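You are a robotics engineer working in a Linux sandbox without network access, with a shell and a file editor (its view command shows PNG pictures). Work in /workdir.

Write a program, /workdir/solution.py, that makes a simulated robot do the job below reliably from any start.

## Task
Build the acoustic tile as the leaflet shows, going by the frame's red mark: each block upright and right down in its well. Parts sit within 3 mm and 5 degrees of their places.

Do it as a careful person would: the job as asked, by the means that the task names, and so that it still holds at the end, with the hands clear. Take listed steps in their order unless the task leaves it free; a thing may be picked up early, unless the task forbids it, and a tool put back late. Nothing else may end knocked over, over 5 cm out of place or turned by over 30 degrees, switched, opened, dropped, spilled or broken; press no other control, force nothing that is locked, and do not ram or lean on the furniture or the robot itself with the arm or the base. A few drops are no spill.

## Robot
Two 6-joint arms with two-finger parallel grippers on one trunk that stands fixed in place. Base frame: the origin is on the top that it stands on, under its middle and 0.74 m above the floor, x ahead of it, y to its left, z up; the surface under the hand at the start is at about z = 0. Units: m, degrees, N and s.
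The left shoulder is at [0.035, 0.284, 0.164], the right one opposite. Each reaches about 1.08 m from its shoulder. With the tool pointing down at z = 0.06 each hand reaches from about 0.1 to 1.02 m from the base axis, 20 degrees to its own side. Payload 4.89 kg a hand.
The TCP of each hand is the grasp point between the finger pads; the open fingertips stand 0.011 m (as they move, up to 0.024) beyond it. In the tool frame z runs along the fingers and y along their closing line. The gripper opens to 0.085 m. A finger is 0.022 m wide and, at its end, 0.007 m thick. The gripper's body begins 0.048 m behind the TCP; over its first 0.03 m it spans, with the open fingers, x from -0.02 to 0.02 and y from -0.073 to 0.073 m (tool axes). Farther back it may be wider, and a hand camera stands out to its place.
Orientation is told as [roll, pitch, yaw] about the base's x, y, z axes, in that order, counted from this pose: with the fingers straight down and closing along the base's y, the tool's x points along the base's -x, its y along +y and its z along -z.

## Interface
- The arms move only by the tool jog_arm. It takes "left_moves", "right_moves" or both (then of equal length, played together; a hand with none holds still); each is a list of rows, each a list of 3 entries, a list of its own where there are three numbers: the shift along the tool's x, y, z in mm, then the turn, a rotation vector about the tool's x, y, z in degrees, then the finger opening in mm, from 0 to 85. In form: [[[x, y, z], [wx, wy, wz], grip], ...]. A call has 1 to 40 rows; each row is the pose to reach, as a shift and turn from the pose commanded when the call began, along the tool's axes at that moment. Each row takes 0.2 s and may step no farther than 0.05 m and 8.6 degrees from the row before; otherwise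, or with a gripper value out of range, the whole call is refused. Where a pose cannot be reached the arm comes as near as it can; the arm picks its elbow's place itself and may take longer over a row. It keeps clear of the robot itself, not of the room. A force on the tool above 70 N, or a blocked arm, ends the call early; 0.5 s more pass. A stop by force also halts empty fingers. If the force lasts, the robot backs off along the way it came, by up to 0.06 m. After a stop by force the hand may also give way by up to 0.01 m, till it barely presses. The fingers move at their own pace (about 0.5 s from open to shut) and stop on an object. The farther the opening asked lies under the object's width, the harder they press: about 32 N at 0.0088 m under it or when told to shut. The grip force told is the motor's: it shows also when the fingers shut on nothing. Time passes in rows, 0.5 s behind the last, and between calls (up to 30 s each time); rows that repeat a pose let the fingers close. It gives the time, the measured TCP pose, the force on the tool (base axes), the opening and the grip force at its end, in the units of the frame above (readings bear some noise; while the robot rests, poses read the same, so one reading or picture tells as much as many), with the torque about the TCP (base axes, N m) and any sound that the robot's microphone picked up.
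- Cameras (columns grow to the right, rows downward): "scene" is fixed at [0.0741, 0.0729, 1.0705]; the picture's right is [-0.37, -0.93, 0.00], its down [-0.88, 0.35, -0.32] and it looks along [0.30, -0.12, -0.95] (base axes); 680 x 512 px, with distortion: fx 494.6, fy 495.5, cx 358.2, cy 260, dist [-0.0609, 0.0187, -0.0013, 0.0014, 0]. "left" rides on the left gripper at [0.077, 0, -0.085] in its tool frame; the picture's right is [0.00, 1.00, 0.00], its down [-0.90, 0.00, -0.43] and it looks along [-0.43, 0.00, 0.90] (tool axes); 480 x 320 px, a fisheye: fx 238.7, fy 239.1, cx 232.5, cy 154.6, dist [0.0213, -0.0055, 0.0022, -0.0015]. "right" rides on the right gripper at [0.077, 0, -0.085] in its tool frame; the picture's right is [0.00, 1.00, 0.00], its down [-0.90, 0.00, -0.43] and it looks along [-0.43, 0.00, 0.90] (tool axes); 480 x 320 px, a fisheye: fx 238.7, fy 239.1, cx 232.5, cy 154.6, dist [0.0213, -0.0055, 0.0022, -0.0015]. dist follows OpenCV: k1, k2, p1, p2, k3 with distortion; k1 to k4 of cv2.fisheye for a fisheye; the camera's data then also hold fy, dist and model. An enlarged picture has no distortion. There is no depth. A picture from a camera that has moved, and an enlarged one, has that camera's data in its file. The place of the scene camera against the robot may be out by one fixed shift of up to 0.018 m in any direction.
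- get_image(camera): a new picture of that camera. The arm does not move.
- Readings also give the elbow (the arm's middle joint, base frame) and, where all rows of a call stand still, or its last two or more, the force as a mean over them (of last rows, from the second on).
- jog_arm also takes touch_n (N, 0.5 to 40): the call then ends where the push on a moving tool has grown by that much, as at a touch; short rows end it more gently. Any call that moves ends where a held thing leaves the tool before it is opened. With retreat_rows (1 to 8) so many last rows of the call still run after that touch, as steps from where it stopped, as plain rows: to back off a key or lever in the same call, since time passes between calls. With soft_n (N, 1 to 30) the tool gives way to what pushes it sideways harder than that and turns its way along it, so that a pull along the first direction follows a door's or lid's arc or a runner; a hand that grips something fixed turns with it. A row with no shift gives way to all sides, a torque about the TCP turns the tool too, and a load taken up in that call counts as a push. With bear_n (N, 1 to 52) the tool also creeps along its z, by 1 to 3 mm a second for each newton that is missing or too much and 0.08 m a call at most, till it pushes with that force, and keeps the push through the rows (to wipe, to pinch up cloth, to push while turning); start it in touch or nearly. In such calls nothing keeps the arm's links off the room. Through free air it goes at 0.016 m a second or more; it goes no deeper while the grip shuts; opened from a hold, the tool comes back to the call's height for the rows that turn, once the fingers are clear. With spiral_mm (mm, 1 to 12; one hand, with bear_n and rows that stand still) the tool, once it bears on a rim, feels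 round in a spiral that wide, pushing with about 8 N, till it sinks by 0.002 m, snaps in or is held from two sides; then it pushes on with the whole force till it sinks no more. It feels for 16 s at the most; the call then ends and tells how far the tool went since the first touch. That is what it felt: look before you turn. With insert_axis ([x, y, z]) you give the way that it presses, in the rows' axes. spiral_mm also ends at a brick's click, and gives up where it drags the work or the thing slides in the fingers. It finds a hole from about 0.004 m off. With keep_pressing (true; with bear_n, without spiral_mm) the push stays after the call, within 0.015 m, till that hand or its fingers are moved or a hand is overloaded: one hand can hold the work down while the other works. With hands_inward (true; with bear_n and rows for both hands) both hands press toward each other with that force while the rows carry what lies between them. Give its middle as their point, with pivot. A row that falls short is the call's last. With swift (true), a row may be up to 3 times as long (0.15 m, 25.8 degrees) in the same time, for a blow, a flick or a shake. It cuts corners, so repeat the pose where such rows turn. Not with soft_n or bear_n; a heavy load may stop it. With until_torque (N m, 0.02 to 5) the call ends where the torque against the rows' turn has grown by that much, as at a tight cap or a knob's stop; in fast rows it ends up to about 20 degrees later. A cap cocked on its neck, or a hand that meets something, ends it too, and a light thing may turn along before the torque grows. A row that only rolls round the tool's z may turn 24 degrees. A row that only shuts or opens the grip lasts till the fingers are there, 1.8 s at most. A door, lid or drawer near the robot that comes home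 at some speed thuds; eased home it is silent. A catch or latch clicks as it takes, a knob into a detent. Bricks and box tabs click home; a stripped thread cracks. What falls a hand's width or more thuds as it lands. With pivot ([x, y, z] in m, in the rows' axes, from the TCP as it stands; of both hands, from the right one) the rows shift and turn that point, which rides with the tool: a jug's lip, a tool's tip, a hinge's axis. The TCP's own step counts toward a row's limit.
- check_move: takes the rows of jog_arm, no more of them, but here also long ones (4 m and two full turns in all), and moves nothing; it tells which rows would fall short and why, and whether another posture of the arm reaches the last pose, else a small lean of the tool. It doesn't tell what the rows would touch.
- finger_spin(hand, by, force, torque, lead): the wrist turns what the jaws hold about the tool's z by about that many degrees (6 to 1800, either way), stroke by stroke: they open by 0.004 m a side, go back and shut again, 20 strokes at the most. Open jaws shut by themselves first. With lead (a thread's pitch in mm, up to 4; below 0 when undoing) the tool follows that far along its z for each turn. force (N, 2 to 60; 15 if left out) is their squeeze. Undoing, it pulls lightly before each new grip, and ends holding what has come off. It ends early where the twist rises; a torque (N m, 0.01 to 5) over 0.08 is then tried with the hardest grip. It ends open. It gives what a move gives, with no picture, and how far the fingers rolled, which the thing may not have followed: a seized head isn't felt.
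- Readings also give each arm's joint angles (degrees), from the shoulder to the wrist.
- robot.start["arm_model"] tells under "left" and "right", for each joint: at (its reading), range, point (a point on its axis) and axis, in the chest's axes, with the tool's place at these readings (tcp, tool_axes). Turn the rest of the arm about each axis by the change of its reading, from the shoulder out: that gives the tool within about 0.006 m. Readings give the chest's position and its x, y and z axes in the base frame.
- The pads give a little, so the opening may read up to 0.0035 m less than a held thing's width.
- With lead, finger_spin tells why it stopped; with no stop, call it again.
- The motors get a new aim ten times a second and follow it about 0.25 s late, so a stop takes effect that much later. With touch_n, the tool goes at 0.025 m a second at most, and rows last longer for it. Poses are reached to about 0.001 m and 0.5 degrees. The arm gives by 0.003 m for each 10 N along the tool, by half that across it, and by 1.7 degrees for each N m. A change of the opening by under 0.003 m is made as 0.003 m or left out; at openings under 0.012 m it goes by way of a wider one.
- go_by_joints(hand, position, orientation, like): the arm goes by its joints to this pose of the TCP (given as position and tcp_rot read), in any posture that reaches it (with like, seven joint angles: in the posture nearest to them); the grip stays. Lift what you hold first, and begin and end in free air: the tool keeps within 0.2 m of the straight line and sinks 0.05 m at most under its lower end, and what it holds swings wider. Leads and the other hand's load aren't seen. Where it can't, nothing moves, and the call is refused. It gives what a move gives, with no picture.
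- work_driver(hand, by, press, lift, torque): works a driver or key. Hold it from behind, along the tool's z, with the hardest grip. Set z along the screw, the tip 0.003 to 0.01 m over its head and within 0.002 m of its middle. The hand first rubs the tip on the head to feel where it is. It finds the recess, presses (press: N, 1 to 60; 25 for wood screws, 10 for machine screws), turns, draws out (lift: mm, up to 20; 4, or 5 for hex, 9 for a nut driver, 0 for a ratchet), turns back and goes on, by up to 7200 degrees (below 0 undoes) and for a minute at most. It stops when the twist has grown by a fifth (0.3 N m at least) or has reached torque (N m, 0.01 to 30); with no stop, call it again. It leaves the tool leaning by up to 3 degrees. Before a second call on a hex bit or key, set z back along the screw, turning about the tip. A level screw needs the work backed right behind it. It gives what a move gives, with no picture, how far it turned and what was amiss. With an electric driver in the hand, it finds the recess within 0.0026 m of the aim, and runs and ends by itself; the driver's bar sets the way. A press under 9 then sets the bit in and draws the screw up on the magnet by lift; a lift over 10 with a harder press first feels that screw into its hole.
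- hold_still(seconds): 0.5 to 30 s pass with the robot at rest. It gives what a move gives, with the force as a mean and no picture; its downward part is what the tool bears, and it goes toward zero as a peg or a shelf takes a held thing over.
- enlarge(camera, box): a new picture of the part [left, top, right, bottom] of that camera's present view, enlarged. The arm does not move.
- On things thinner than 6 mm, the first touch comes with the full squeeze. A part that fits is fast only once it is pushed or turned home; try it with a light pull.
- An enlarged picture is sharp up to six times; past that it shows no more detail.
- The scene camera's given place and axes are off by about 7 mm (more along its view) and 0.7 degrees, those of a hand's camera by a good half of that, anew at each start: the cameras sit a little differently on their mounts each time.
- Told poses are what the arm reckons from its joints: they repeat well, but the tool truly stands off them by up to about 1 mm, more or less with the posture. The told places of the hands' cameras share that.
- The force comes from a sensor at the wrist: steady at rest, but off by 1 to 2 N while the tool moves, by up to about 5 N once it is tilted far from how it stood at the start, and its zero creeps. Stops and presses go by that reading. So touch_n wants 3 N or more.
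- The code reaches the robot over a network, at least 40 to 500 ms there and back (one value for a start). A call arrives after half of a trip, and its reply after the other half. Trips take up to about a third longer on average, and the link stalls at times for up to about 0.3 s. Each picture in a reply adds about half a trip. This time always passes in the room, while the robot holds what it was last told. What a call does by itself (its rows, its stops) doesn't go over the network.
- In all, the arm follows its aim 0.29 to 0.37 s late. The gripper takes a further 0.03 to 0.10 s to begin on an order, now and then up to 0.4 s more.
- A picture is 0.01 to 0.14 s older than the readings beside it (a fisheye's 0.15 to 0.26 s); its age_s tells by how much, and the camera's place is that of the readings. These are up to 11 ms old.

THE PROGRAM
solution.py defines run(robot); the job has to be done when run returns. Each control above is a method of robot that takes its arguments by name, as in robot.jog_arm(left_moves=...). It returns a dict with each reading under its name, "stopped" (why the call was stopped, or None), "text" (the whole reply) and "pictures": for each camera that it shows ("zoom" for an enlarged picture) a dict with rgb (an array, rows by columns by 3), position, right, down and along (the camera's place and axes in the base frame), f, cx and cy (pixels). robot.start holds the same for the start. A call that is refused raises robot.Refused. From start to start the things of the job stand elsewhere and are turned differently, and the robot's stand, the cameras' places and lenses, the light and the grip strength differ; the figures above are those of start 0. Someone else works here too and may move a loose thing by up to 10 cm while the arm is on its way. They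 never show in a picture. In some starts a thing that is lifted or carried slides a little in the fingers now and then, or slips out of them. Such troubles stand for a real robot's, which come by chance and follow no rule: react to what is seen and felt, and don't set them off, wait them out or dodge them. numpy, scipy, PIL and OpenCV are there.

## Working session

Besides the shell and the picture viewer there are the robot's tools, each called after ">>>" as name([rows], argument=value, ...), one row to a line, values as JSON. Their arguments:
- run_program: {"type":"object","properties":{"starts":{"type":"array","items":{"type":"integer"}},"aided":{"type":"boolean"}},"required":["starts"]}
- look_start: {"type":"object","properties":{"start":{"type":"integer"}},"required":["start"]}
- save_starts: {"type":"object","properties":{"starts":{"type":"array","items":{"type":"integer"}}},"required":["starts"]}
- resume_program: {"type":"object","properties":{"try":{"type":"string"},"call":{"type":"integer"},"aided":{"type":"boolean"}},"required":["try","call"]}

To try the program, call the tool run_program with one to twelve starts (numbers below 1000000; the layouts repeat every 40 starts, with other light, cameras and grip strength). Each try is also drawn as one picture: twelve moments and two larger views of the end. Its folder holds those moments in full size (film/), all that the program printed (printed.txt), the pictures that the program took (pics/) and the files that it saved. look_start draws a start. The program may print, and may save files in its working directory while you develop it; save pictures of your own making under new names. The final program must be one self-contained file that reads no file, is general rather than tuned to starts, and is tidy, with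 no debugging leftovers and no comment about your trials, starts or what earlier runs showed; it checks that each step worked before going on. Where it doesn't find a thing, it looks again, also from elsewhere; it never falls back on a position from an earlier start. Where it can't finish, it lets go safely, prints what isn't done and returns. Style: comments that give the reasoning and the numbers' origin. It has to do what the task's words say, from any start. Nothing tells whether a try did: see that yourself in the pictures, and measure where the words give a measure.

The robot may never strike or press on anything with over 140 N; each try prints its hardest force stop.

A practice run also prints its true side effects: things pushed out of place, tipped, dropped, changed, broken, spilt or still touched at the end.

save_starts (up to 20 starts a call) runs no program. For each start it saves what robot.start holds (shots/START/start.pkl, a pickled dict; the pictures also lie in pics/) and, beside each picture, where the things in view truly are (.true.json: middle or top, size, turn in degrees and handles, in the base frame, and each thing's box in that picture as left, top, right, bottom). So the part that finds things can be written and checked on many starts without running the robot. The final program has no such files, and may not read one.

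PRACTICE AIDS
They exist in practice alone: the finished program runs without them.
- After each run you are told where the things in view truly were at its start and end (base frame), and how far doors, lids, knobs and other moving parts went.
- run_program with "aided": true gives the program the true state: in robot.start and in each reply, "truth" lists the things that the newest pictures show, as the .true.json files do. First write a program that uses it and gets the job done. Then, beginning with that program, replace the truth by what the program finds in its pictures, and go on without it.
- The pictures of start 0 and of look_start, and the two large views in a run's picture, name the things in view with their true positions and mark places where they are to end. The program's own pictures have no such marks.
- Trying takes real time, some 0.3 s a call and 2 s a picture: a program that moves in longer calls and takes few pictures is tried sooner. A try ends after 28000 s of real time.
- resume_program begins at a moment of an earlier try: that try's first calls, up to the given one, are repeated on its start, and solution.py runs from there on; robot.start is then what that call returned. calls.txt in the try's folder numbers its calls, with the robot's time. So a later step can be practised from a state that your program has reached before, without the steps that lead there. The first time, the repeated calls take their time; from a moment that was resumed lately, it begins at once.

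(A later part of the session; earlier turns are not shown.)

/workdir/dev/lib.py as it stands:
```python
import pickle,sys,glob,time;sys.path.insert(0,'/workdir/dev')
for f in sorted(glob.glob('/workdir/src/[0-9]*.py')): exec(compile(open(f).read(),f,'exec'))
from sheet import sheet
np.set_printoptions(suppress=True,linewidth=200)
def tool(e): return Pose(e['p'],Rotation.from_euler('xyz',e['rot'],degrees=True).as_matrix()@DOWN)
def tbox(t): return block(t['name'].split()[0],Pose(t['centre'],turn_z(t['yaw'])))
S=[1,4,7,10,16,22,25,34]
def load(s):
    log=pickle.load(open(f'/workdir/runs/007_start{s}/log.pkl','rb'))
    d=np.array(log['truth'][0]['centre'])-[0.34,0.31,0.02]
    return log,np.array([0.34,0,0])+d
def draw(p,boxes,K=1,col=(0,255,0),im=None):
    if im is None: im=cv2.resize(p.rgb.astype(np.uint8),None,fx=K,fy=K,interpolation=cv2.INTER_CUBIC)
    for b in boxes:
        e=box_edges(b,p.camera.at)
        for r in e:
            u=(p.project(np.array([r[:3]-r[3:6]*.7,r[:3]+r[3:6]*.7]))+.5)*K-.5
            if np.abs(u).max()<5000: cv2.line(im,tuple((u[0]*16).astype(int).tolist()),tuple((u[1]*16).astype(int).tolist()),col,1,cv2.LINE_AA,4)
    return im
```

```bash
cd /workdir && cat src/30_blocks.py src/40_hand.py
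```

```text
# ---------------------------------------------------------------- blocks and obstacles

# How far a fit may move a block: along x, y and z, then about them. All pieces of an edge share its
# error, so these are a third of what is really to be expected.
LEVEL = (0.01, 0.01, 0.0007, 0, 0, 10)              # one that rests on the table or a tray
ANYHOW = (0.01, 0.01, 0.01, 15, 15, 15)             # one that has fallen on something
IN_WELL = (0.001, 0.001, 0.0004, 0, 0, 1)
GRIPPED = (0.0004, 0.002, 0.002, 0.3, 0.7, 0.3)     # y: the closing line, z: the plumb line
SLID = (0.0015, 0.002, 0.004, 0.3, 2, 0.3)


def colour_share(pictures, box, others=()):
    """How much of the block's visible faces has its colour, and how much of them is visible."""
    shares, facing = [], 0
    for picture in pictures:
        eye = box.pose.into(picture.camera.at)
        faces = [lattice(*[[np.sign(eye[k])] if i == k else np.linspace(-0.7, 0.7, 4) for i in range(3)])
                 for k in range(3) if abs(eye[k]) - box.half[k] > 0.12 * np.linalg.norm(eye)]
        points = box.pose.out(np.reshape(faces, (-1, 3)) * box.half)
        facing = max(facing, len(points))
        shares.append(sample(picture.colours[box.kind], picture.project(points[picture.sees(points, others)])))
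    seen = np.concatenate(shares)
    return seen.sum() / max(len(seen), 1), max(len(share) for share in shares) / max(facing, 1)


def fit_block(pictures, box, others, spread, reaches=(0.006, 0.003, 0.0015), axes=np.eye(3)):
    """The block fitted to the pictures, and 0 to 1 how well they bear it out."""
    shape = block(box.kind)
    pose, share, seen = fit(pictures, box.pose, lambda pose, p: (box_edges(shape, pose.into(p.camera.at)), others),
                            spread, reaches, axes)
    colour, visible = colour_share(pictures, box.at(pose), others)
    # A block shows 12 pieces of edge from straight above and up to 36 from the side.
    # In shadow, cream takes on the colour of the wood round it: only its top may show as cream.
    needed = 0.35 if box.kind == "cream" else 0.6
    return box.at(pose), share * min(1, colour / needed) * (seen >= 9 and visible > 0.3)


def best_poses(pictures, kind, places, turns, number):
    """Tries a block at all the places in all the turns; gives the few that look best, well apart."""
    half = block(kind).half
    agree, views = np.ones(len(places)), np.zeros(len(places))
    for picture in pictures:
        # Whichever way a block is turned, its outline holds a disc of 15 mm radius round its middle.
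        pixels = picture.project(places)
        disc = pixels[:, None] + 0.010 * picture.scale(places)[:, None, None] * lattice([-1, 0, 1], [-1, 0, 1])
        seen = sample(picture.unscreened, pixels) > 0.5
        agree *= np.where(seen, 0.15 + 0.85 * sample(picture.colours[kind], disc).mean(1), 0.7)
        views += seen
    ranked = np.argsort(-agree * (views > 0))[:150000 // len(turns)]
    places = places[ranked[(agree[ranked] ** (1 / len(pictures)) > 0.45) & (views[ranked] > 0)]]
    if not len(places):
        return []
    signs = np.array([np.roll((0, a, b), k) for k in range(3) for a in (-1, 1) for b in (-1, 1)], np.float32)
    ways = (signs == 0).astype(np.float32)
    total, counted = np.zeros((2, len(places), len(turns)))
    for picture in pictures:
        middles = picture.camera.into(places).astype(np.float32)
        for t, axes in enumerate((picture.camera.axes.T @ turns).astype(np.float32)):
            shown = ((-middles @ axes)[:, None] * signs > half).any(2)
            ends = middles[:, None, None] + (((signs[:, None] + ways[:, None] * np.array([[-0.6], [0], [0.6]])) * half) @ axes.T)
            pixels = picture.f * ends[..., :2] / np.maximum(ends[..., 2:], 1e-3) + picture.middle
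            run = pixels[:, :, 2] - pixels[:, :, 0]
            normal = np.round(np.arctan2(run[..., 0], -run[..., 1]) * 12 / np.pi).astype(int)[..., None] % 12
            column, row = np.moveaxis(np.clip(pixels + 0.5, 0, np.array(picture.rgb.shape[1::-1]) - 1).astype(int), -1, 0)
            weight = picture.unscreened[row, column] * shown[..., None]
            total[:, t] += (picture.edge_maps[normal, row, column] * weight).sum((1, 2))
            counted[:, t] += weight.sum((1, 2))
    score, chosen = total / (counted + 4), []
    while len(chosen) < number and score.max() > 0.25:
        p, t = np.unravel_index(score.argmax(), score.shape)
        chosen.append(block(kind, Pose(places[p], turns[t])))
        alike = np.einsum("tij,ij->t", turns, turns[t]) > 1 + 2 * np.cos(np.radians(22))
        score[np.ix_(np.linalg.norm(places - places[p], axis=1) < 0.011, alike)] = 0
        score[np.linalg.norm(places - places[p], axis=1) < 0.025] *= 0.93     # give other spots their turn
    return chosen


def overlap(a, b):
    """Whether two blocks would stand in each other by more than two fits may be off."""
    return clearance([a.grown(-0.004)], [b]) < 1e-6


def refit(pictures, box, others):
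    """A resting block fitted anew, and the fit's merit. One that was level is still."""
    level = min(box.pose.tilt, 90 - box.pose.tilt) < 0.01
    return fit_block(pictures, box, others, LEVEL if level else (0.003,) * 3 + (3,) * 3)


def sits(pictures, seat, others):
    """Whether a block is seen right down in its well. A well has 1 mm of play, so a block stays up only
    if it is wedged askew, and then its top stands 4 mm or more to one side."""
    box, merit = fit_block(pictures, seat, others, IN_WELL, (0.003, 0.0015))
    return merit > SURE and np.linalg.norm(box.pose.at - seat.pose.at) < 0.002


def confirm(pictures, guesses, known, spread):
    """Those of the guessed blocks that the pictures bear out, fitted."""
    fitted, found = [fit_block(pictures, guess, known, spread) for guess in guesses], []
    # Blocks may hide each other, so those that look half right are judged again behind the surer ones.
    for box, merit in sorted(fitted, key=lambda pair: -pair[1]):
        if merit > 0.35 and not any(overlap(box, other) for other in found + known):
            box, merit = fit_block(pictures, box, found + known, spread, (0.003, 0.0015))
            if merit > SURE and box.corners()[:, 2].min() > -0.006:
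                found.append(box)
    return found


def find_blocks(pictures, kinds, middle, radius, known, way="upright"):
    """Blocks within the radius, where no known box stands. They are looked for "upright" or
    "lying" on the table or a tray, or "anyhow" (fallen on something: that takes two views or more)."""
    ticks, guesses = np.arange(-radius, radius, 0.004), []
    ground = np.c_[lattice(ticks, ticks) + middle[:2], np.zeros(len(ticks) ** 2)]
    for kind in kinds:
        if way == "upright":
            places, turns = ground + (HEIGHT[kind] + TRAY) / 2 * UP, turn_z(np.arange(0, 90, 10))
        elif way == "lying":
            places, turns = ground + (SIDE + TRAY) / 2 * UP, turn_z(np.arange(0, 180, 10)) @ turn((0, 90, 0))
        else:
            places = np.concatenate([ground + z * UP for z in np.arange(0.02, 0.13, 0.005)])
            turns = np.array([turn(tilt * turn_z(toward)[:, 0]) @ turn_z(spin) for tilt in range(0, 91, 15)
                              for toward in np.linspace(0, 360, 1 + int(24 * np.sin(np.radians(tilt))), False)
                              for spin in toward + np.arange(0, 90, 15)])
        for box in known:
            near = np.abs(places - box.pose.at).max(1) < np.linalg.norm(box.half) + 0.012
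            near[near] = box.distance(places[near]) < 0.012
            places = places[~near]
        guesses += best_poses(pictures, kind, places, turns, 24)
    return confirm(pictures, guesses, known, ANYHOW if way == "anyhow" else LEVEL)


def find_held(picture, box):
    """The block in the hand, or None. The pads keep it centred and square; along them it may have slid
    or swung. Only one or two of its faces show, so another pose than the expected one has to fit better."""
    across = picture.tool.axes[:, 1]
    axes = np.column_stack([np.cross(across, UP), across, UP])

    def tried(guess, spread):
        found, merit = fit_block([picture], guess, [], spread, axes=axes)
        moved = np.linalg.norm(found.pose.at - box.pose.at) / 0.15 + angle_between(found.pose.axes, box.pose.axes) / 100
        return merit - moved, merit, found

    best = tried(box, GRIPPED)
    if best[1] < 0.85 or np.linalg.norm(best[2].pose.at - box.pose.at) > 0.002:
        ticks = np.arange(-0.033, 0.034, 0.003)
        turns = turn(np.outer(np.arange(-40, 41, 5), across)) @ box.pose.axes
        guesses = [box.at(box.pose.shifted(-slide * UP)) for slide in np.arange(0.003, 0.03, 0.003)]
        guesses += best_poses([picture], box.kind, box.pose.at + lattice(ticks, [0], ticks) @ axes.T, turns, 8)
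        best = max([best] + [tried(guess, SLID) for guess in guesses], key=lambda entry: entry[0])
    return best[2] if best[1] > SURE else None


def find_clutter(picture):
    """Big pale things on the table, like the tub, as boxes. The tub's rim is 45 to 50 mm high."""
    pale = (picture.colours["pale"] > 0.5) & (picture.unscreened > 0)
    pale = cv2.morphologyEx(pale.astype(np.uint8), cv2.MORPH_OPEN, np.ones((3, 3)))
    _, labels, stats, _ = cv2.connectedComponentsWithStats(cv2.morphologyEx(pale, cv2.MORPH_CLOSE, np.ones((5, 5))))
    boxes = []
    for k in 1 + np.flatnonzero(stats[1:, 4] > 2500):
        points = picture.on_plane(np.argwhere(labels == k)[:, ::-1], 0.045)[:, :2]
        points = points[np.linalg.norm(points - picture.camera.at[:2], axis=1) < 0.45]
        if len(points) > 2000:
            middle, size, yaw = cv2.minAreaRect(points.astype(np.float32))
            boxes.append(Box(Pose(middle + (0.0275,), turn_z(yaw)), size + (0.055,)))
    return boxes


# ---------------------------------------------------------------- the leaflet

def read_panel(picture, corners):
    """Reads a four-cornered patch as the frame from above. Gives the kind for each well, and the corners
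    in the frame's order; None unless it shows 16 plain fields, four of each colour, and one red mark."""
    square = np.float32([(-1, -1), (1, -1), (1, 1), (-1, 1)]) * FRAME / 2

    def colours_at(points, corners):
        mapping = cv2.getPerspectiveTransform(square, np.float32(corners))
        return sample(picture.smooth, cv2.perspectiveTransform(np.float32(points).reshape(1, -1, 2), mapping)[0])

    bar = lattice(np.linspace(MARK[0] + 0.002, MARK[1], 4), np.linspace(-0.025, 0.025, 8))
    red = [redness(colours_at(bar, np.roll(corners, k, 0))).mean() for k in range(4)]
    corners = np.roll(corners, np.argmax(red), 0)
    spots = lattice(*[np.linspace(-0.01, 0.01, 4)] * 2)
    fields = np.log([colours_at(well_middle(cell)[:2] + spots, corners) + 10 for cell in CELLS])
    tone, left, kinds = np.median(fields, 1), list(range(16)), {}
    # By rank, so that the light and the camera's cast don't matter: the bluest four are blue, the
    # darkest of the rest brown, the reddest of the rest orange.
    for kind, trait in (("blue", (-1, 0, 1)), ("brown", (-1, -1, 0)), ("orange", (1, 0, -1)), ("cream", (1, 1, 1))):
        left.sort(key=lambda k: -tone[k] @ trait)
        kinds[kind], left = left[:4], left[4:]
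    typical = {kind: np.median(tone[members], 0) for kind, members in kinds.items()}
    apart = min(np.linalg.norm(a - b) for a, b in combinations(typical.values(), 2))
    stray = max(np.linalg.norm(fields[k] - typical[kind], axis=1).mean() for kind in kinds for k in kinds[kind])
    if apart < 0.3 or stray > 0.45 * apart or np.diff(np.sort(red))[-1] < 0.05:
        return None
    return {CELLS[k]: kind for kind in kinds for k in kinds[kind]}, corners


def find_plan(picture):
    """Looks for the leaflet's view from above among the drawings, which are holes in the white paper."""
    rgb = picture.smooth / picture.wood * WOOD
    paper = (rgb.min(2) > 0.72 * rgb.max(2)) & (rgb.mean(2) > 0.6 * np.percentile(rgb.mean(2), 75))
    ink = cv2.morphologyEx((~paper).astype(np.uint8), cv2.MORPH_CLOSE, np.ones((2, 2)), anchor=(0, 0))
    for size in (3, 5, 9):                            # opening takes off the ruled lines and the letters
        outlines, _ = cv2.findContours(cv2.morphologyEx(ink, cv2.MORPH_OPEN, np.ones((size, size))),
                                       cv2.RETR_LIST, cv2.CHAIN_APPROX_SIMPLE)
        for outline in outlines:
            hull = cv2.convexHull(outline, clockwise=True)
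            if cv2.contourArea(outline) > 900 and len(hull) >= 4:
                corners = cv2.approxPolyN(hull, 4).reshape(-1, 2).astype(np.float32)
                if len(corners) == 4 and cv2.contourArea(hull) > 0.88 * cv2.contourArea(corners):
                    # The frame's corners run anticlockwise from above; rows grow downward in a picture.
                    plan = read_panel(picture, corners[::-1] if cv2.contourArea(corners, True) > 0 else corners)
                    if plan:
                        return plan
    return None


def leaflet_card(picture, corners):
    """The leaflet as a box, from where the corners of its view from above are seen."""
    corners = corners[np.argsort(picture.rays(corners)[:, 2] / np.linalg.norm(picture.rays(corners), axis=1))]
    edges = np.array([picture.on_plane(corners[:2], PANEL[0]), picture.on_plane(corners[2:], PANEL[1])])
    middle, runs = edges.mean((0, 1)), edges[:, 1] - edges[:, 0]
    leftward = (runs * np.sign(np.cross(middle - picture.camera.at, runs)[:, 2:])).sum(0)
    panel = Pose(middle, turn_z(heading(leftward) - 90) @ turn((0, LEAN, 0)))
    up_the_card = SHEET[1] / 2 - middle[2] / np.cos(np.radians(LEAN))
    # 15 mm more all round: the panel is small, so it tells the card's turn to some 3 degrees only.
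    return Box(panel @ Pose((0, PANEL[2], up_the_card)), (0,) + SHEET).grown(0.015)


# ---------------------------------------------------------------- an arm

class Hand:
    """One arm. Each move aims from the pose last read, so errors don't add up."""

    def __init__(self, robot, side):
        self.robot, self.side, self.sign = robot, side, 1 if side == "left" else -1
        self.mount, self.wood = Pose(), WOOD        # its camera's error and cast
        self.opening, self.held, self.parked = OPEN, None, False     # held: a block in the tool's axes
        self.read(robot.start)

    def read(self, reply):
        turned = Rotation.from_euler("xyz", reply[self.side + "_tcp_rot"], degrees=True).as_matrix()
        self.tool = Pose(reply[self.side + "_position"], turned @ DOWN)
        self.gap = reply[self.side + "_finger_gap"]

    def wrist(self, pose):
        """Where the wrist, 0.245 m behind the TCP, stands from the arm's first axis (x, y)."""
        return pose.out((0, 0, -0.245))[:2] - (BASE[0], self.sign * BASE[1])

    def may_reach(self, pose):
        """A quick sieve before check_move is asked: the fingers point down rather than level, the wrist
        is off the upper arm and off its stop, and the hand is not over on the other arm's side."""
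        return (pose.axes[2, 2] < -0.45 and np.linalg.norm(self.wrist(pose)) > FOLDED
                and self.sign * pose.at[1] > -0.22 and abs(self.attitude(pose)[2]) < ROLL)

    def attitude(self, pose):
        """The tool's lean (a rotation vector), its yaw, and its roll: that yaw against the arm's heading.
        The yaw is unwrapped so that going straight from one to another never passes the wrist's stop."""
        axis = np.cross(-UP, pose.axes[:, 2])
        lean = axis / (np.linalg.norm(axis) + 1e-12) * pose.tilt
        wrist = self.wrist(pose)
        ahead = heading(wrist) + self.sign * np.degrees(np.arcsin(min(1, BASE[2] / np.linalg.norm(wrist))))
        roll = (heading((turn(-lean) @ pose.axes @ DOWN)[:, 0]) - ahead + 180) % 360 - 180
        return lean, ahead + roll, roll

    def line(self, start, goal, step=0.04):
        """Poses for the rows from one pose to another, with half a step to start and to stop."""
        a, b = (np.r_[pose.at, lean, yaw] for pose in (start, goal) for lean, yaw, _ in [self.attitude(pose)])
        change = b - a
        rows = int(max(np.linalg.norm(change[:3]) / step, (np.linalg.norm(change[3:6]) + abs(change[6])) / 8)) + 1
        shares = np.r_[np.arange(0.5, rows), rows] / rows if rows > 1 else [1]
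        return [Pose(x[:3], turn(x[3:6]) @ turn_z(x[6]) @ DOWN) for x in a + np.outer(shares, change)]

    def rows(self, path):
        steps = [self.tool.inverse() @ pose for pose in path]
        return {self.side + "_moves": [[(step.at * 1000).tolist(),
                                        Rotation.from_matrix(step.axes).as_rotvec(degrees=True).tolist(),
                                        float(self.opening * 1000)] for step in steps]}

    def can_follow(self, path):
        reply = self.robot.check_move(**self.rows(path[::-(len(path) // 24 + 1)][::-1]))
        return "would fall short" not in reply["text"]

    def follow(self, path, opening=None, **options):
        """Goes along the path; False if the arm was stopped or didn't get there."""
        self.opening, self.parked = self.opening if opening is None else opening, False
        while path:
            # A call takes 40 rows, and a row's rotation vector tells half a turn at most.
            number = next((k for k, pose in enumerate(path[:40]) if angle_between(self.tool.axes, pose.axes) > 165), 40)
            part, path = path[:number], path[number:]
            reply = self.robot.jog_arm(**self.rows(part), **options)
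            self.read(reply)
            if reply["stopped"] or np.linalg.norm(self.tool.at - part[-1].at) > 0.005:
                return False
        return True

    def move(self, goal, step=0.04, **options):
        return self.follow(self.line(self.tool, goal, step), **options)

    def set_fingers(self, opening):
        """Three rows: the fingers may start 0.5 s late and need 0.2 s."""
        self.follow([self.tool] * 3, opening)

    def holds(self):
        """The fingers stand off the opening asked only while something is between them."""
        return self.gap > self.opening + SQUEEZE / 2 - 0.002

    def bodies(self):
        """The hand and its load, in the tool's axes. The fingers may still be on their way."""
        return hand_boxes(self.gap) + ([self.held] if self.held else hand_boxes(self.opening))


# ---------------------------------------------------------------- grips

# The eight ways that a block fits a well: four sides to the front, either end up.
WAYS_UP = [turn_z(yaw) @ turn((flip, 0, 0)) for yaw in (0, 90, 180, 270) for flip in (0, 180)]


def carry(boxes, pose):
    return [box.carried(pose) for box in boxes]


class Grip:
    """A way for a hand to take a block. Its cost counts in units of about 15 degrees of lean."""

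    def __init__(self, hand, box, pose, width, depth):
        self.hand, self.box, self.pose, self.width = hand, box, pose, width
        self.opening = self.drop = None             # settled as the planning goes on
        self.cost = pose.tilt / 15 + 0.024 / depth + abs(hand.attitude(pose)[2]) / 180

    @property
    def held(self):
        return self.box.carried(self.pose.inverse())


def grips(hand, box):
    """Grips across two opposite faces, upright or leaning about the closing line, as deep as the
    pads (37 mm) go with some to spare, or less."""
    ends = box.pose.out(np.outer((-1, 0, 1), UP) * (box.half[2] - 0.015))
    for across, width in zip(box.pose.axes.T, 2 * box.half):
        if abs(across[2]) > 0.6 or width > 0.06:
            continue
        down = (across * across[2] - UP) / np.sqrt(1 - across[2] ** 2)
        for along in turn(np.outer((0, 10, -10, 22, -22, 34, -34, 45, -45, 58, -58), across)) @ down:
            # The fingers aim at the middle or near an end, and the depth counts from where that line enters.
            entries, slope = [], along @ box.pose.axes
            for aim in ends[ends[:, 2] > box.pose.at[2] - 0.008]:
                entry = aim - along * np.min((box.half + np.sign(slope) * box.pose.into(aim)) / (np.abs(slope) + 1e-9))
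                if all(np.linalg.norm(entry - other) > 0.008 for other in entries):
                    entries.append(entry)
            for entry, depth, y in product(entries, (0.028, 0.022, 0.0165, 0.013, 0.0115, 0.0098), (across, -across)):
                pose = Pose(entry + (depth - fingertip(width)) * along, np.column_stack([np.cross(y, along), y, along]))
                if hand.may_reach(pose):
                    yield Grip(hand, box, pose, width, depth)
```

```bash
cd /workdir && cat src/50_job.py
```

```text
# ---------------------------------------------------------------- the job

class GiveUp(Exception):
    pass


class Bench:
    """What is known of the table, and the looking that keeps it up to date."""

    def __init__(self, robot):
        self.robot, self.hands = robot, [Hand(robot, "left"), Hand(robot, "right")]
        self.frame, self.leaflet, self.pattern = None, [], {}
        self.filled, self.loose = {}, []            # kinds by well, and all other blocks
        self.last_seen = None                       # where a block went missing
        # The table with the trays' floors, the arms' feet and the pole of the scene camera.
        self.table = span((-1, -1, -0.1), (1.5, 1, TRAY))
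        # Any block may be moved unseen, so the hands travel over the height of the tallest.
        self.headroom = span((-1, -1, -0.1), (1.5, 1, TRAY + max(HEIGHT.values())))
        self.fixtures = [Box(Pose((BASE[0], y, 0)), (0.18, 0.18, 0.3)) for y in (-BASE[1], BASE[1])]
        self.fixtures.append(Box(Pose((0.05, 0, 0)), (0.09, 0.09, 1.0)))

    def frame_box(self, height=RIM):
        return Box(self.frame @ Pose(height / 2 * UP), (FRAME, FRAME, height))

    def blocks(self, but=None):
        inside = [seated(kind, cell).carried(self.frame) for cell, kind in self.filled.items()]
        return inside + [box for box in self.loose if box is not but]

    def solids(self):
        """Where no further block can be: in the known ones, and under the wells' floor."""
        return self.blocks() + [self.frame_box(FLOOR)]

    def obstacles(self, but=None):
        return [self.table] + self.fixtures + self.leaflet + self.blocks(but) + ([self.frame_box()] if self.frame else [])

    def missing(self):
        known = [box.kind for box in self.blocks()] + [hand.held.kind for hand in self.hands if hand.held]
        return [kind for kind in HEIGHT if known.count(kind) < list(self.pattern.values()).count(kind)]

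    # ---- getting about

    def route(self, hand, start, goal, bodies):
        """Up, across and down, as low as leaves room: a load that slips should not fall far."""
        obstacles = self.obstacles() + [self.headroom]
        for height in np.r_[np.arange(max(start.at[2], goal.at[2]), 0.34, 0.01), max(0.34, goal.at[2])]:
            a, b = (pose.shifted((height - pose.at[2]) * UP) for pose in (start, goal))
            across = hand.line(a, b)
            if all(clearance(carry(bodies, p), obstacles, q.at - p.at) > 0.9 * ROOM for p, q in zip([a] + across, across)):
                break
        return hand.line(start, a) + across + hand.line(b, goal)

    def backed_off(self, pose, way, bodies, more=()):
        """The nearest pose that way that leaves room round hand and load."""
        obstacles = self.obstacles() + list(more)
        for distance in np.arange(0.01, 0.2, 0.005):
            if clearance(carry(bodies, pose.shifted(distance * way)), obstacles, 0.2 * UP) > ROOM:
                break
        return pose.shifted(distance * way)

    def park(self, hand):
        """High over its own side, out of the other arm's way."""
        if not hand.parked:
            path = self.route(hand, hand.tool, Pose((0.38, hand.sign * 0.36, 0.30), DOWN), hand.bodies())
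            hand.parked = hand.follow(path + path[-1:])

    def take_turn(self, hand):
        self.park(self.hands[self.hands[0] is hand])

    def travel(self, hand, goal, check=False):
        self.take_turn(hand)
        path = self.route(hand, hand.tool, goal, hand.bodies())
        return (not check or hand.can_follow(path)) and hand.follow(path + [goal])    # a still row, for a picture

    # ---- looking

    def look(self, hand, part):
        data = self.robot.enlarge(camera=hand.side, box=part)["pictures"]["zoom"]
        return Picture(data, hand.tool, hand.gap, hand.mount, hand.wood, self.leaflet)

    def view(self, hand, at, yaw=0, pitch=0, part=WIDE):
        """A picture from this place of the TCP, or from higher up if something is in the way; or None."""
        pose = self.backed_off(Pose(at - 0.01 * UP, turn_z(yaw) @ turn((0, pitch, 0)) @ DOWN), UP, hand.bodies())
        if not hand.held:
            hand.opening = OPEN
        if hand.may_reach(pose) and self.travel(hand, pose, check=True):
            return self.look(hand, part)
        return None

    def find_frame(self, hand):
        """Looks for the frame, first where it was last or before the robot, then round about."""
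        middle = self.frame.at if self.frame else np.array([0.34, 0.02, 0])
        for shift, yaw in product([(0, 0), (-0.08, 0), (0, 0.15), (0, -0.15), (0.12, 0)], (0, 60, -60)):
            picture = self.view(hand, middle + (shift + (0.30,)), yaw)
            if picture:
                load = carry([hand.held], hand.tool) if hand.held else []
                frame = find_frame(picture, self.filled, self.loose + load)
                if frame:
                    self.frame = frame
                    return picture
        raise GiveUp("the frame was not found")

    def read_leaflet(self, hand):
        """The camera looks 25 degrees ahead of the fingers; 40 more face the leaning card."""
        for (x, y, z), yaw in product([(0.06, 0, 0.32), (0.08, -0.12, 0.28), (0, 0.12, 0.32), (-0.05, 0, 0.36)], (0, -30, 30)):
            picture = self.view(hand, self.frame.at + (x, y, z), yaw, -40, [40, 0, 440, 240])
            plan = picture and find_plan(picture)
            if plan:
                self.pattern, self.leaflet = plan[0], [leaflet_card(picture, plan[1])]
                return
        raise GiveUp("the leaflet could not be read")

    def calibrate(self, hand):
        """Three views of the frame, a quarter turn apart, give this camera's true place and its cast."""
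        for _ in range(3):
            pictures = [self.view(hand, self.frame.at + turn_z(yaw) @ (0.015, 0, 0.17), yaw, part=AHEAD)
                        for yaw in hand.sign * np.array([-90, 0, 90])]
            pictures = [picture for picture in pictures if picture]
            found = len(pictures) > 1 and calibrate(pictures, self.frame, self.filled)
            if found:
                hand.mount, self.frame = found
                hand.wood = np.median([wood_colour(picture, self.frame) for picture in pictures], 0)
                return
            self.find_frame(hand)
        raise GiveUp(f"the {hand.side} camera's views of the frame don't agree")

    def survey(self):
        """Finds the frame, reads the leaflet, and has each hand look over its own side."""
        for hand in self.hands:
            # The hands start near the leaflet's top (0.26 m), which hasn't been seen yet.
            hand.move(hand.tool.shifted(max(0.34 - hand.tool.at[2], 0) * UP))
        left = self.hands[0]
        left.wood = wood_colour(self.find_frame(left), self.frame)
        self.read_leaflet(left)
        for hand in self.hands:
            self.calibrate(hand)
            picture = self.view(hand, np.array([max(self.frame.at[0], 0.32), self.frame.at[1] + hand.sign * 0.3, 0.3]))
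            if picture:
                # Neither the frame nor a cream block is clutter, and a corner of the tub is no block.
                clutter = [box for box in find_clutter(picture)
                           if box.distance(self.frame.at) > FRAME / 2 and box.half[:2].min() > 0.04]
                self.fixtures += clutter
                self.note(find_blocks([picture], HEIGHT, hand.tool.at, 0.25, self.solids() + clutter))

    def note(self, boxes):
        """A block counts as in its well within the task's 3 mm and 5 degrees; a view from above tells
        its height 3 mm worse than that."""
        for box in boxes:
            inside = self.frame.inverse() @ box.pose
            cell = min(CELLS, key=lambda cell: np.linalg.norm(inside.at - well_middle(cell)))
            off = np.abs(inside.at - seated(box.kind, cell).pose.at)
            if (self.pattern[cell] == box.kind and (off < (0.003, 0.003, 0.006)).all()
                    and min(angle_between(inside.axes, way) for way in WAYS_UP) < 5):
                self.filled[cell] = box.kind
            else:
                self.loose.append(box)

    def review(self, pictures):
        """Fits the loose blocks near the hand anew, and forgets those that should show but don't."""
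        tool = pictures[-1].tool
        for box in sorted(self.loose, key=lambda box: -box.corners()[:, 2].max()):
            others = self.blocks(but=box)
            colour, visible = colour_share(pictures, box, others)
            gone = visible > 0.6 and colour < 0.2
            if visible > 0.45 and np.linalg.norm((box.pose.at - tool.at)[:2]) < 0.12:
                fitted, merit = refit(pictures, box, others + [self.frame_box()])
                if merit > SURE:
                    box.pose = fitted.pose
                gone = merit <= SURE and (gone or visible > 0.8)
            if gone:
                self.lose(box)

    def lose(self, box):
        self.loose = [other for other in self.loose if other is not box]
        self.last_seen = box.pose.at

    def discover(self, pictures, spot):
        """Adds the missing blocks that the pictures show round the spot, trying the likelier ways first."""
        for kind, cell in product(self.missing(), CELLS):
            seat = seated(kind, cell).carried(self.frame)
            # From straight above, an empty well has the outline of a block and nearly the colour of a cream one.
            aslant = [p for p in pictures if np.linalg.norm((p.camera.at - seat.pose.at)[:2]) > 0.2 * p.camera.at[2]]
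            if (aslant and kind in self.missing() and not any(overlap(seat, other) for other in self.blocks())
                    and sits(aslant, seat, self.blocks() + [self.frame_box()])):
                self.note([seat])
        for way in ("upright", "lying", "anyhow")[:len(pictures) + 1]:
            self.note(find_blocks(pictures, self.missing(), spot, 0.16, self.solids(), way))

    def search(self):
        """Looks for missing blocks: from three sides where one was last seen, then farther and farther off."""
        start = self.frame.at if self.last_seen is None else self.last_seen * (1, 1, 0)
        spots = sorted(lattice((0.24, 0.46), np.arange(-0.6, 0.61, 0.2), [0.0]), key=lambda at: np.linalg.norm(at - start))
        for spot in [start] + spots:
            hand = min(self.hands, key=lambda hand: 0.1 * hand.parked - hand.sign * spot[1])
            # Near its own foot an arm can't point down, so it looks from farther out.
            at = np.array([max(spot[0], 0.3 if abs(spot[1]) > 0.25 else 0.2), spot[1], 0.21])
            pictures = []
            for yaw in (0, -90 * hand.sign, 90 * hand.sign):
                picture = self.view(hand, at, yaw)
                if picture:
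                    pictures.append(picture)
                    self.review(pictures)
                    self.discover(pictures, spot)
                    if not self.missing():
                        return


class Builder(Bench):
    """Plans and makes the moves."""

    def __init__(self, robot):
        super().__init__(robot)
        self.spare_places, self.wanted = [], []     # wanted: the blocks of which one is to be moved next

    def due(self):
        """The kind that the leaflet's present step is about; None when all wells are filled."""
        return next((kind for kind in HEIGHT for cell in CELLS if self.pattern[cell] == kind and cell not in self.filled), None)

    # ---- planning

    def drops(self, hand, held, width, start, box=None, aside=False):
        """Ways to put a held block down, as (cost, the tool's pose, the well or None), cheapest first.
        Standing it on a spare place costs a second grip. box is the block while it isn't taken yet."""
        obstacles, loose = self.obstacles(but=box), [other for other in self.loose if other is not box]
        targets = [(0, seated(held.kind, cell).carried(self.frame).pose, cell) for cell in CELLS
                   if self.pattern[cell] == held.kind == self.due() and cell not in self.filled and not aside]
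        # A spare place is best with 40 mm round the block, for the fingers of the next grip.
        places, regrip = np.array(self.spare_places), 8 * bool(targets)
        rooms = np.min([other.distance(places + 0.02 * UP) for other in obstacles[1:]], 0) - SIDE / 2
        targets += [(regrip + 150 * max(0.04 - room, 0), Pose(at + HEIGHT[held.kind] / 2 * UP, self.frame.axes), None)
                    for at, room in zip(places, rooms) if room > 0.018
                    and all(other.distance(at) > 0.08 for other in self.wanted if aside and other in loose)]
        options, yaw = [], hand.attitude(start)[1]
        for (cost, target, cell), way in product(targets, WAYS_UP):
            pose = target @ Pose(axes=way) @ held.pose.inverse()
            if hand.may_reach(pose):
                cost += pose.tilt / 15 + abs(hand.attitude(pose)[1] - yaw) / 180 + 2 * np.linalg.norm(pose.at - start.at)
                options.append((cost, pose, cell))
        shut, released = hand_boxes(width), hand_boxes(width + 0.012)
        # Once the block is in the hand it may do to let go a little above the floor.
        spare = 0.0 if box else TIGHT
        for cost, pose, cell in sorted(options, key=lambda option: option[0]):
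            raised, others = pose.shifted(spare * UP), loose if cell else obstacles[1:]
            free = not others or clearance([held.carried(pose)], others, 0.15 * UP) > TIGHT
            if free and min(clearance(carry(shut, raised), obstacles, 0.15 * UP),
                            clearance(carry(released, raised), obstacles, -0.1 * pose.axes[:, 2])) > TIGHT:
                yield cost, pose, cell

    def fit_fingers(self, grip):
        """Picks the opening that leaves most room to the block and its neighbours; False if too little."""
        others, way = self.obstacles(but=grip.box), -0.12 * grip.pose.axes[:, 2]
        if clearance(carry(hand_boxes(grip.width), grip.pose), others, 0.15 * UP) < TIGHT:
            return False
        room, grip.opening = max((min(0.007, clearance(carry(hand_boxes(gap), grip.pose), others + [grip.box], way)), gap)
                                 for gap in grip.width + np.array([0.016, 0.012, 0.009]))
        grip.cost += 300 * (0.007 - room)
        return room > TIGHT

    def hover(self, grip):
        return self.backed_off(grip.pose, -grip.pose.axes[:, 2], hand_boxes(grip.opening), [self.headroom])

    def in_reach(self, grip):
        hand, hover, bodies = grip.hand, self.hover(grip), hand_boxes(grip.width) + [grip.held]
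        self.take_turn(hand)
        lifted, over = (pose.shifted(0.08 * UP) for pose in (grip.pose, grip.drop))
        return hand.can_follow(self.route(hand, hand.tool, hover, bodies[:-1]) + hand.line(hover, grip.pose, 0.02)
                               + hand.line(lifted, over) + hand.line(over, grip.drop, 0.02))

    def choose(self, candidates, aside=False, check=True):
        """The cheapest grip that has room, leads to a place for the block and is in reach; or None.
        The tests cost time, so only the grip that is cheapest so far goes on to its next one."""
        order, out_of_reach = count(), []
        queue = [(grip.cost, next(order), grip) for grip in candidates]
        heapq.heapify(queue)
        while queue:
            grip = heapq.heappop(queue)[2]
            if grip.opening is None:
                if not self.fit_fingers(grip):
                    continue
            elif grip.drop is None:
                cost, grip.drop, _ = next(self.drops(grip.hand, grip.held, grip.width, grip.pose, grip.box, aside), (0, None, None))
                if grip.drop is None:
                    continue
                grip.cost += cost
            elif any(grip.hand is other.hand and grip.box is other.box and np.allclose(grip.pose.axes, other.pose.axes)
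                     for other in out_of_reach):
                continue
            elif not check or self.in_reach(grip):
                return grip
            else:
                out_of_reach.append(grip)
                continue
            heapq.heappush(queue, (grip.cost, next(order), grip))
        return None

    def grip_for(self, boxes, aside=False):
        """A hand keeps to its own side and the frame; the one at work is preferred."""
        candidates = []
        for hand, box in product(self.hands, boxes):
            across = -hand.sign * (box.pose.at[1] - self.frame.at[1])
            if across < 0.15:
                for grip in grips(hand, box):
                    grip.cost += 1.5 * hand.parked
                    candidates.append(grip)
        return self.choose(candidates, aside)

    # ---- moving a block

    def pick(self, grip, aside):
        """Takes the block, looking on the way: it may have been moved. True if it hangs in the hand."""
        hand, box = grip.hand, grip.box
        hand.opening = grip.opening
        if not self.travel(hand, self.hover(grip)):
            return False
        known = len(self.loose)
        self.review([self.look(hand, NEAR)])
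        if len(self.loose) < known:
            return False
        grip = self.choose([g for g in grips(hand, box) if angle_between(g.pose.axes, grip.pose.axes) < 12], aside, False)
        if not grip:
            return False
        hover = self.hover(grip)
        there = hand.move(hover, opening=grip.opening) and hand.move(grip.pose, 0.005, touch_n=TOUCH)
        held, merit = refit([self.look(hand, NEAR)], box, self.blocks(but=box) + [self.frame_box()])
        if not there or merit < SURE or np.linalg.norm(held.pose.at - box.pose.at) > 0.005:
            hand.move(hover, 0.02)
            self.lose(box)
            return False
        hand.set_fingers(grip.width - SQUEEZE)
        self.lose(box)
        if abs(hand.gap - grip.width + 0.002) > 0.004:
            hand.set_fingers(grip.opening)
            hand.move(hover, 0.02)
            return False
        hand.held = box.at(hand.tool.inverse() @ held.pose)
        hand.held.pose.at[1] = 0
        hand.move(self.backed_off(hand.tool, UP, hand.bodies()), 0.02)
        return self.still_held(hand)

    def still_held(self, hand):
        if not hand.holds():
            self.last_seen, hand.held = hand.tool.at, None
            hand.move(self.backed_off(hand.tool, UP, hand.bodies()), 0.02)
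        return hand.held is not None

    def see_frame(self, picture, others):
        """Fits the frame anew; False if it isn't about where it was."""
        pose, share, seen = fit([picture], self.frame, frame_model(self.filled, others), (0.004, 0.004, 0.001, 0, 0, 1.5))
        if share > 0.7 and seen > 15:
            self.frame = Pose(pose.at * (1, 1, 0), pose.axes)
        return share > 0.7 and seen > 15

    def lower(self, hand, goal):
        """Sets the block down by touch. Gives how far above its goal the tool ended."""
        # It stops with the block 5 mm over the lead-in, to take out what the arm has strayed on the way.
        poised = goal.shifted((RIM - FLOOR + 0.005) * UP)
        if hand.move(goal.shifted((hand.tool.at[2] - goal.at[2]) * UP)) and hand.move(poised, 0.005, touch_n=TOUCH):
            for _ in range(2):
                if np.linalg.norm((hand.tool.at - goal.at)[:2]) > 0.0004:
                    hand.move(poised)
            # Aimed 3 mm too low, the arm (0.3 mm a newton) can press no harder than 10 N.
            hand.move(goal.shifted(-0.003 * UP), 0.003, touch_n=TOUCH)
            # The lead-in takes a firmer push to draw a block in.
            if 0.003 < hand.tool.at[2] - goal.at[2] < RIM - FLOOR and hand.holds():
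                hand.move(hand.tool.shifted((goal.at[2] - 0.002 - hand.tool.at[2]) * UP), 0.002, touch_n=3 * TOUCH)
        return hand.tool.at[2] - goal.at[2]

    def let_go(self, hand, cell=None):
        """Opens, draws back, and looks whether the block stands as it should; if not, it counts as missing."""
        box, hand.held = hand.held.carried(hand.tool), None
        hand.set_fingers(hand.opening + SQUEEZE + 0.012)
        self.loose.append(box)
        back = self.backed_off(hand.tool, -hand.tool.axes[:, 2], hand.bodies())
        hand.follow(hand.line(hand.tool, back, 0.02) + [back])
        self.lose(box)
        picture = self.look(hand, NEAR)
        if cell is None:
            at = box.pose.at * (1, 1, 0) + (HEIGHT[box.kind] + TRAY) / 2 * UP
            upright = block(box.kind, Pose(at, turn_z(heading(box.pose.axes[:, 0]))))
            self.note(confirm([picture], [upright], self.solids(), LEVEL))
        elif sits([picture], seated(box.kind, cell).carried(self.frame), self.blocks() + [self.frame_box()]):
            self.filled[cell] = box.kind

    def put_down(self, hand, aside):
        """Brings the held block to a well, or else to a spare place."""
        width, blocked, checked = hand.opening + SQUEEZE, 0, []
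        for _ in range(12):
            for _, pose, cell in self.drops(hand, hand.held, width, hand.tool, aside=aside or blocked >= 3):
                hover = self.backed_off(pose, UP, hand.bodies())
                path = self.route(hand, hand.tool, hover, hand.bodies())
                if hand.can_follow(path + hand.line(hover, pose, 0.02)):
                    break
            else:
                break
            hand.follow(path + [hover])
            if not self.still_held(hand):
                return
            picture = self.look(hand, NEAR)
            load = find_held(picture, hand.held.carried(hand.tool))
            if not load:
                blocked += 1
                if blocked < 4:
                    continue
                load = hand.held.carried(hand.tool)
            hand.held = load.carried(hand.tool.inverse())
            if cell and not self.see_frame(picture, self.loose + [load]):
                blocked += 1
                self.find_frame(hand)
                continue
            # With the block as it truly hangs, the same way down must still be free.
            goal = next((other for _, other, well in self.drops(hand, hand.held, width, hand.tool, aside=not cell)
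                         if well == cell and np.linalg.norm(other.at - pose.at) < 0.03
                         and angle_between(other.axes, pose.axes) < 6), None)
            if goal is None:
                continue
            short = self.lower(hand, goal)
            if not self.still_held(hand):
                return
            if short < BEVEL - FLOOR - 0.002:
                self.let_go(hand, cell)
                return
            blocked += 1
            hand.move(self.backed_off(hand.tool, UP, hand.bodies()), 0.02)
            if not self.still_held(hand):
                return
        raise GiveUp(f"no free place was found for a {hand.held.kind} block")

    def move_one(self):
        """Moves the next block. What lies on the frame comes first; what hems a block in is put aside."""
        on_frame = [box for box in self.loose if clearance([box], [self.frame_box()], -0.1 * UP) < 1e-6]
        due = [box for box in self.loose if box.kind == self.due() and box not in on_frame]
        self.wanted = on_frame + due
        grip, aside = self.grip_for(on_frame) or self.grip_for(due), False
        if not grip and self.wanted:
            apart = {box: clearance([box], self.wanted) for box in self.loose if box not in self.wanted}
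            nearest = sorted((box for box in apart if apart[box] < 0.06), key=apart.get)
            grip, aside = next(filter(None, (self.grip_for([box], True) for box in nearest)), None), True
        if not grip:
            raise GiveUp(f"no {self.due()} block was found that a hand can take")
        if self.pick(grip, aside):
            self.put_down(grip.hand, aside)

    def inspect(self):
        """Looks over the whole tile; a block that doesn't show in its well counts as missing again."""
        hand = min(self.hands, key=lambda hand: hand.parked)
        doubted = dict(self.filled)
        for shift in [(0, 0)] + list(product((-PITCH, PITCH), repeat=2)):
            # The camera, 77 mm off the tool's axis, has to look down between the taller blocks.
            picture = self.view(hand, self.frame.out(shift + (0.22,)) + (0.06, 0, 0), part=AHEAD)
            if picture and not self.see_frame(picture, self.loose):
                self.find_frame(hand)
            for cell, kind in list(doubted.items()) if picture else ():
                box = seated(kind, cell).carried(self.frame)
                if sits([picture], box, [other for other in self.blocks() if not overlap(box, other)] + [self.frame_box()]):
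                    del doubted[cell]
            if not doubted:
                return
        for cell in doubted:
            self.last_seen = self.frame.out(well_middle(cell))
            del self.filled[cell]

    def build(self):
        self.survey()
        # Flat places to stand a block on: where one stood, and the bare table round the frame.
        self.spare_places = [box.pose.at * (1, 1, 0) + TRAY * UP for box in self.loose]
        self.spare_places += list(self.frame.out(lattice((-0.06, 0, 0.06), (-0.142, 0.142), [0])))
        self.spare_places += list(self.frame.out(lattice([-0.145], (-0.07, 0.07), [0])))
        known, inspected = len(CELLS), False
        for _ in range(4 * len(CELLS)):             # far more than mishaps take; it only ends a hopeless case
            # A block that a search has missed is searched for again when the work can't go on without it.
            if self.missing() and (len(self.blocks()) < known or all(box.kind != self.due() for box in self.loose)):
                self.search()
                known = len(self.blocks())
            if self.due():
                self.move_one()
            elif inspected:
                return
            inspected = not self.due()
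            if inspected:
                self.inspect()
        raise GiveUp("too many moves went wrong")

    def finish(self):
        """Sets down what a hand may still hold, right where it is, and takes both hands clear."""
        for hand in sorted(self.hands, key=lambda hand: hand.parked):
            if hand.held:
                hand.move(hand.tool.shifted(-hand.held.carried(hand.tool).corners()[:, 2].min() * UP), 0.005, touch_n=TOUCH)
                self.let_go(hand)
            self.park(hand)


def run(robot):
    builder = Builder(robot)
    try:
        builder.build()
        print("The tile is built: all 16 blocks were seen upright and right down in their wells.")
    except (GiveUp, robot.Refused) as trouble:
        empty = [f"{builder.pattern.get(cell, 'a block')} in row {cell[0] + 1}, column {cell[1] + 1}"
                 for cell in CELLS if cell not in builder.filled]
        print(f"Not finished: {trouble}. Still to do (rows from the red mark, columns from the right): {'; '.join(empty)}.")
    try:
        builder.finish()
    except robot.Refused as trouble:
        print(f"The hands could not be taken clear: {trouble}")
```

```bash
cd /workdir && cat dev/debug.py dev/drops.py dev/odd.py dev/rl.py
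```

```text
# ================================================================ DEV ONLY
import pickle as _pk, time as _time, traceback as _tb
np.set_printoptions(suppress=True, linewidth=200)
_LOG, _ST = [], {"clock": 0, "truth": None, "n": 0}
def _mm(v): return np.round(np.asarray(v) * 1000, 1).tolist()
_F = open("dbg.txt", "w")
def _p(*a): print(f"[{_ST['clock']:6.1f} #{_ST['n']}]", *a, flush=True, file=_F)
def _b(b): return b and f"{b.kind}@{_mm(b.pose.at)} tilt{b.pose.tilt:.1f} yaw{heading(b.pose.axes[:,0]):.0f}"
def _true(b):
    T = [t for t in (_ST["truth"] or []) if t["name"].startswith(b.kind)]
    if not T: return ""
    t = min(T, key=lambda t: np.linalg.norm(t["centre"] - b.pose.at))
    return f" ERR{_mm(b.pose.at - t['centre'])} truetilt {t.get('tilt')}"
class _Robot:
    def __init__(s, r): s._r = r; s.start = r.start; s.Refused = r.Refused
    def __getattr__(s, n):
        def f(**k):
            r = getattr(s._r, n)(**k); _ST["n"] += 1
            _ST["clock"] = r.get("clock", _ST["clock"]); _ST["last"] = r
            if _ST["clock"] > _ST.get("limit", 1000): raise RuntimeError("DEV ABORT")
            if r.get("truth") and r.get("pictures"): _ST["truth"] = r["truth"]
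            if n == "check_move" and ("would fall short" in r["text"] or not _ST.get("ck")): _ST["ck"] = 1; _p("check:", r["text"][:170])
            if n == "jog_arm":
                side = "left" if "left_moves" in k else "right"
                if r["stopped"] and ("as much as was asked" not in r["stopped"] or not _ST.get("lowering")): _p("STOP", r["stopped"][:130], r[side + "_position"], r[side + "_contact_force"], r[side + "_finger_gap"])
                for key in r:
                    if "sound" in key or "heard" in key: _p("SOUND", key, r[key])
            return r
        return f
def _wrap(owner, name, after=None, before=None):
    old = getattr(owner, name) if owner else globals()[name]
    def new(*a, **k):
        if before: before(*a, **k)
        t = _time.process_time(); out = old(*a, **k); _ST["dt"] = _time.process_time() - t
        if after: after(out, *a, **k)
        return out
    if owner: setattr(owner, name, new)
    else: globals()[name] = new
def _look(p, self, hand, part):
    _LOG.append(dict(n=_ST["n"], side=hand.side, data=_ST["last"]["pictures"]["zoom"], tool=(hand.tool.at, hand.tool.axes), gap=hand.gap,
        mount=(hand.mount.at, hand.mount.axes), wood=hand.wood, truth=_ST["last"].get("truth"), filled=dict(self.filled),
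        frame=self.frame and (self.frame.at, self.frame.axes), loose=[(b.kind, b.pose.at.copy(), b.pose.axes) for b in self.loose],
        held=hand.held and (hand.held.kind, hand.held.pose.at.copy(), hand.held.pose.axes), leaflet=[(b.pose.at, b.pose.axes, b.half) for b in self.leaflet]))
_wrap(Bench, "look", _look)
_wrap(Hand, "follow", lambda ok, h, path, *a, **k: ok or _ST["last"]["stopped"] or _p("SHORT", _mm(h.tool.at - path[-1].at), _ST["last"]["text"][:200]))
_wrap(Bench, "calibrate", lambda o, s, h: _p("calibrated", h.side, _mm(h.mount.at), h.wood.round(), "frame", _mm(s.frame.at), round(heading(s.frame.axes[:, 0]), 1)))
_wrap(Bench, "find_frame", lambda o, s, h: _p("find_frame", _mm(s.frame.at), round(heading(s.frame.axes[:, 0]), 1)))
_wrap(Bench, "survey", lambda o, s: _p("survey", len(s.loose), "missing", s.missing(), " ".join(s.pattern[c][:2] for c in CELLS), "clutter", len(s.fixtures) - 3))
_wrap(Bench, "search", lambda o, s: _p("SEARCHED, missing", s.missing()), lambda s: _p("SEARCH", s.missing(), s.last_seen))
def _disc_before(s, *a): _ST["known"] = (list(s.loose), dict(s.filled))
_wrap(Bench, "discover", lambda o, s, pics, spot: _p("  discover", len(pics), f"{_ST['dt']:.1f}s", [_b(b) + _true(b) for b in s.loose if b not in _ST["known"][0]], [c for c in s.filled if c not in _ST["known"][1]]), _disc_before)
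def _rev(o, s, pics):
    gone = [_b(b) for b in _ST["known"][0] if b not in s.loose]
    if gone: _p("  GONE", gone)
_wrap(Bench, "review", _rev, _disc_before)
_wrap(Builder, "grip_for", lambda g, s, boxes, aside=False: boxes and _p("plan", "ASIDE" if aside else "", f"{_ST['dt']:.1f}s", g and f"{g.hand.side} {_b(g.box)} cost {g.cost:.1f} tilt {g.pose.tilt:.0f} yaw {g.hand.attitude(g.pose)[1]:.0f} open {g.opening*1000:.0f} held {_mm(g.held.pose.at)}"))
_wrap(Builder, "pick", lambda ok, s, g, aside: _p("  picked" if ok else "  PICK FAILED", g.hand.gap))
def _held(b, p, box):
    _p("  held", b and f"moved {_mm((b.pose.at - box.pose.at) @ p.tool.axes)} turn {angle_between(b.pose.axes, box.pose.axes):.1f} merit {fit_block([p], b, [], (1e-4,1e-4,0,0,0,0), (0.0015,))[1]:.2f} in tool {_mm(p.tool.into(b.pose.at))}" + _true(b))
_wrap(None, "find_held", _held)
def _sf_before(s, p, others):
    pose, share, seen = fit([p], s.frame, frame_model(s.filled, others), (0.004, 0.004, 0.001, 0, 0, 1.5))
    _p("  frame", _mm(pose.at), round(heading(pose.axes[:, 0]), 1), f"share {share:.2f} seen {seen}")
_wrap(Builder, "see_frame", None, _sf_before)
_wrap(Builder, "lower", lambda *a: _ST.update(lowering=0), lambda *a: _ST.update(lowering=1))
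_wrap(Builder, "lower", lambda short, s, h, goal: _p("  lowered", _mm(h.tool.at - goal.at), f"{angle_between(h.tool.axes, goal.axes):.1f}", _ST["last"][h.side + "_contact_force"], h.gap))
_wrap(Builder, "let_go", lambda o, s, h, c=None: _p("  let go;", c, "filled", len(s.filled), "loose", len(s.loose), "MISSING" if s.missing() else "", s.missing() or ""))
_wrap(Builder, "still_held", lambda ok, s, h: ok or _p("  SLIPPED", _mm(s.last_seen)))
_wrap(Builder, "inspect", lambda o, s: _p("inspected", len(s.filled)))
_run = run
def run(robot):
    t = _time.time()
    try: _run(_Robot(robot))
    except Exception: _tb.print_exc(file=__import__("sys").stdout)
    finally: _pk.dump(_LOG, open("log.pkl", "wb")); _p("real", round(_time.time() - t), "cpu", round(_time.process_time()))


# ================================================================ DEV ONLY: deliberate slips
_ST["limit"] = 1500
_rng = np.random.default_rng()
_plan = {"todo": set(), "n": 0}
def _pd_before(s, hand, aside):
    if not _plan["n"]: _plan["todo"] = {int(4 * k + _rng.integers(4)) for k in range(4)}
    _plan["n"] += 1
    if len(s.filled) in _plan["todo"]:
        _plan["todo"].discard(len(s.filled)); _plan["armed"] = True
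_wrap(Builder, "put_down", None, _pd_before)
_follow = Hand.follow
def _slip(h, path, opening=None, **k):
    if not _plan.pop("armed", False): return _follow(h, path, opening, **k)
    path = path[:36]; cut = int(_rng.integers(0, len(path))); part = (path + path[-1:] * 3)[:cut + 3]
    rows = h.rows(part)
    for row in rows[h.side + "_moves"][cut:]: row[2] += 25.0
    h.read(h.robot.jog_arm(**rows)); h.set_fingers(h.opening); _p("FORCED SLIP at", _mm(part[cut].at), h.held.kind)
    return False
Hand.follow = _slip
import sys,re,glob,os
for d in sorted(sum([glob.glob(f'/workdir/runs/{a}*') for a in sys.argv[1:]],[])):
    fn=d+'/dbg.txt' if os.path.exists(d+'/dbg.txt') else d+'/printed.txt'
    print('==',d.split('/')[-1]);prev=''
    for l in open(fn):
        l=l.rstrip();odd=any(k in l for k in ('GONE','SEARCH [','SLIP','FAILED','ASIDE','STOP','SHORT','None','Trace','Error','Not fin','SOUND','discover','would fall'))
        m=re.search(r'lowered \[(.*?), (.*?), (.*?)\]',l)
        if m and (abs(float(m[3]))>3 or max(abs(float(m[1])),abs(float(m[2])))>1.2): odd=True
        m=re.search(r'held moved \[(.*?)\] turn (\S+) merit (\S+).*ERR\[(.*?)\]',l)
        if m and (max(abs(float(v)) for v in m[1].split(','))>2.5 or float(m[2])>1.8 or float(m[3])<0.72 or max(abs(float(v)) for v in m[4].split(','))>2.5): odd=True
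        m=re.search(r'share (\S+) seen (\d+)',l)
        if m and (float(m[1])<0.8 or int(m[2])<25): odd=True
        m=re.search(r'filled (\d+)',l)
        if m:
            if m[1]==prev: odd=True
            prev=m[1]
        if 'survey' in l and 'survey 16 missing [] cr bl or br br or bl cr or br cr bl bl cr br or clutter 1' not in l: odd=True
        if odd: print(l.replace('the force on the tool changed by as much as was asked; the commanded pose now lies on the row','touch')[:200])
exec(open('/workdir/dev/lib.py').read())
def runlog(name): return pickle.load(open(f'/workdir/runs/{name}/log.pkl','rb'))
def rpic(e): return Picture(e['data'],Pose(*e['tool']),e['gap'],Pose(*e['mount']),e['wood'],[Box(Pose(a,b),2*h) for a,b,h in e['leaflet']])
def rloose(e): return [block(k,Pose(a,b)) for k,a,b in e['loose']]
def rtruth(e): return [tbox(t) for t in e['truth'] or [] if 'block' in t['name']]
def show(name,ns,fn='/tmp/a.png',cols=3,mask=False):
    L=runlog(name);ims=[];names=[]
    for e in L:
        if e['n'] in ns:
            p=rpic(e);B=rloose(e)
            if e['frame']: B+=[seated(k,c).carried(Pose(*e['frame'])) for c,k in e['filled'].items()]
            if e['held']: B.append(block(e['held'][0],p.tool@Pose(*e['held'][1:])))
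            im=(p.rgb*(0.5+0.5*p.unscreened[...,None]) if mask else p.rgb).astype(np.uint8)
            ims.append(draw(p,B,im=im));names.append(e['n'])
    sheet(ims,fn,cols,names)
```

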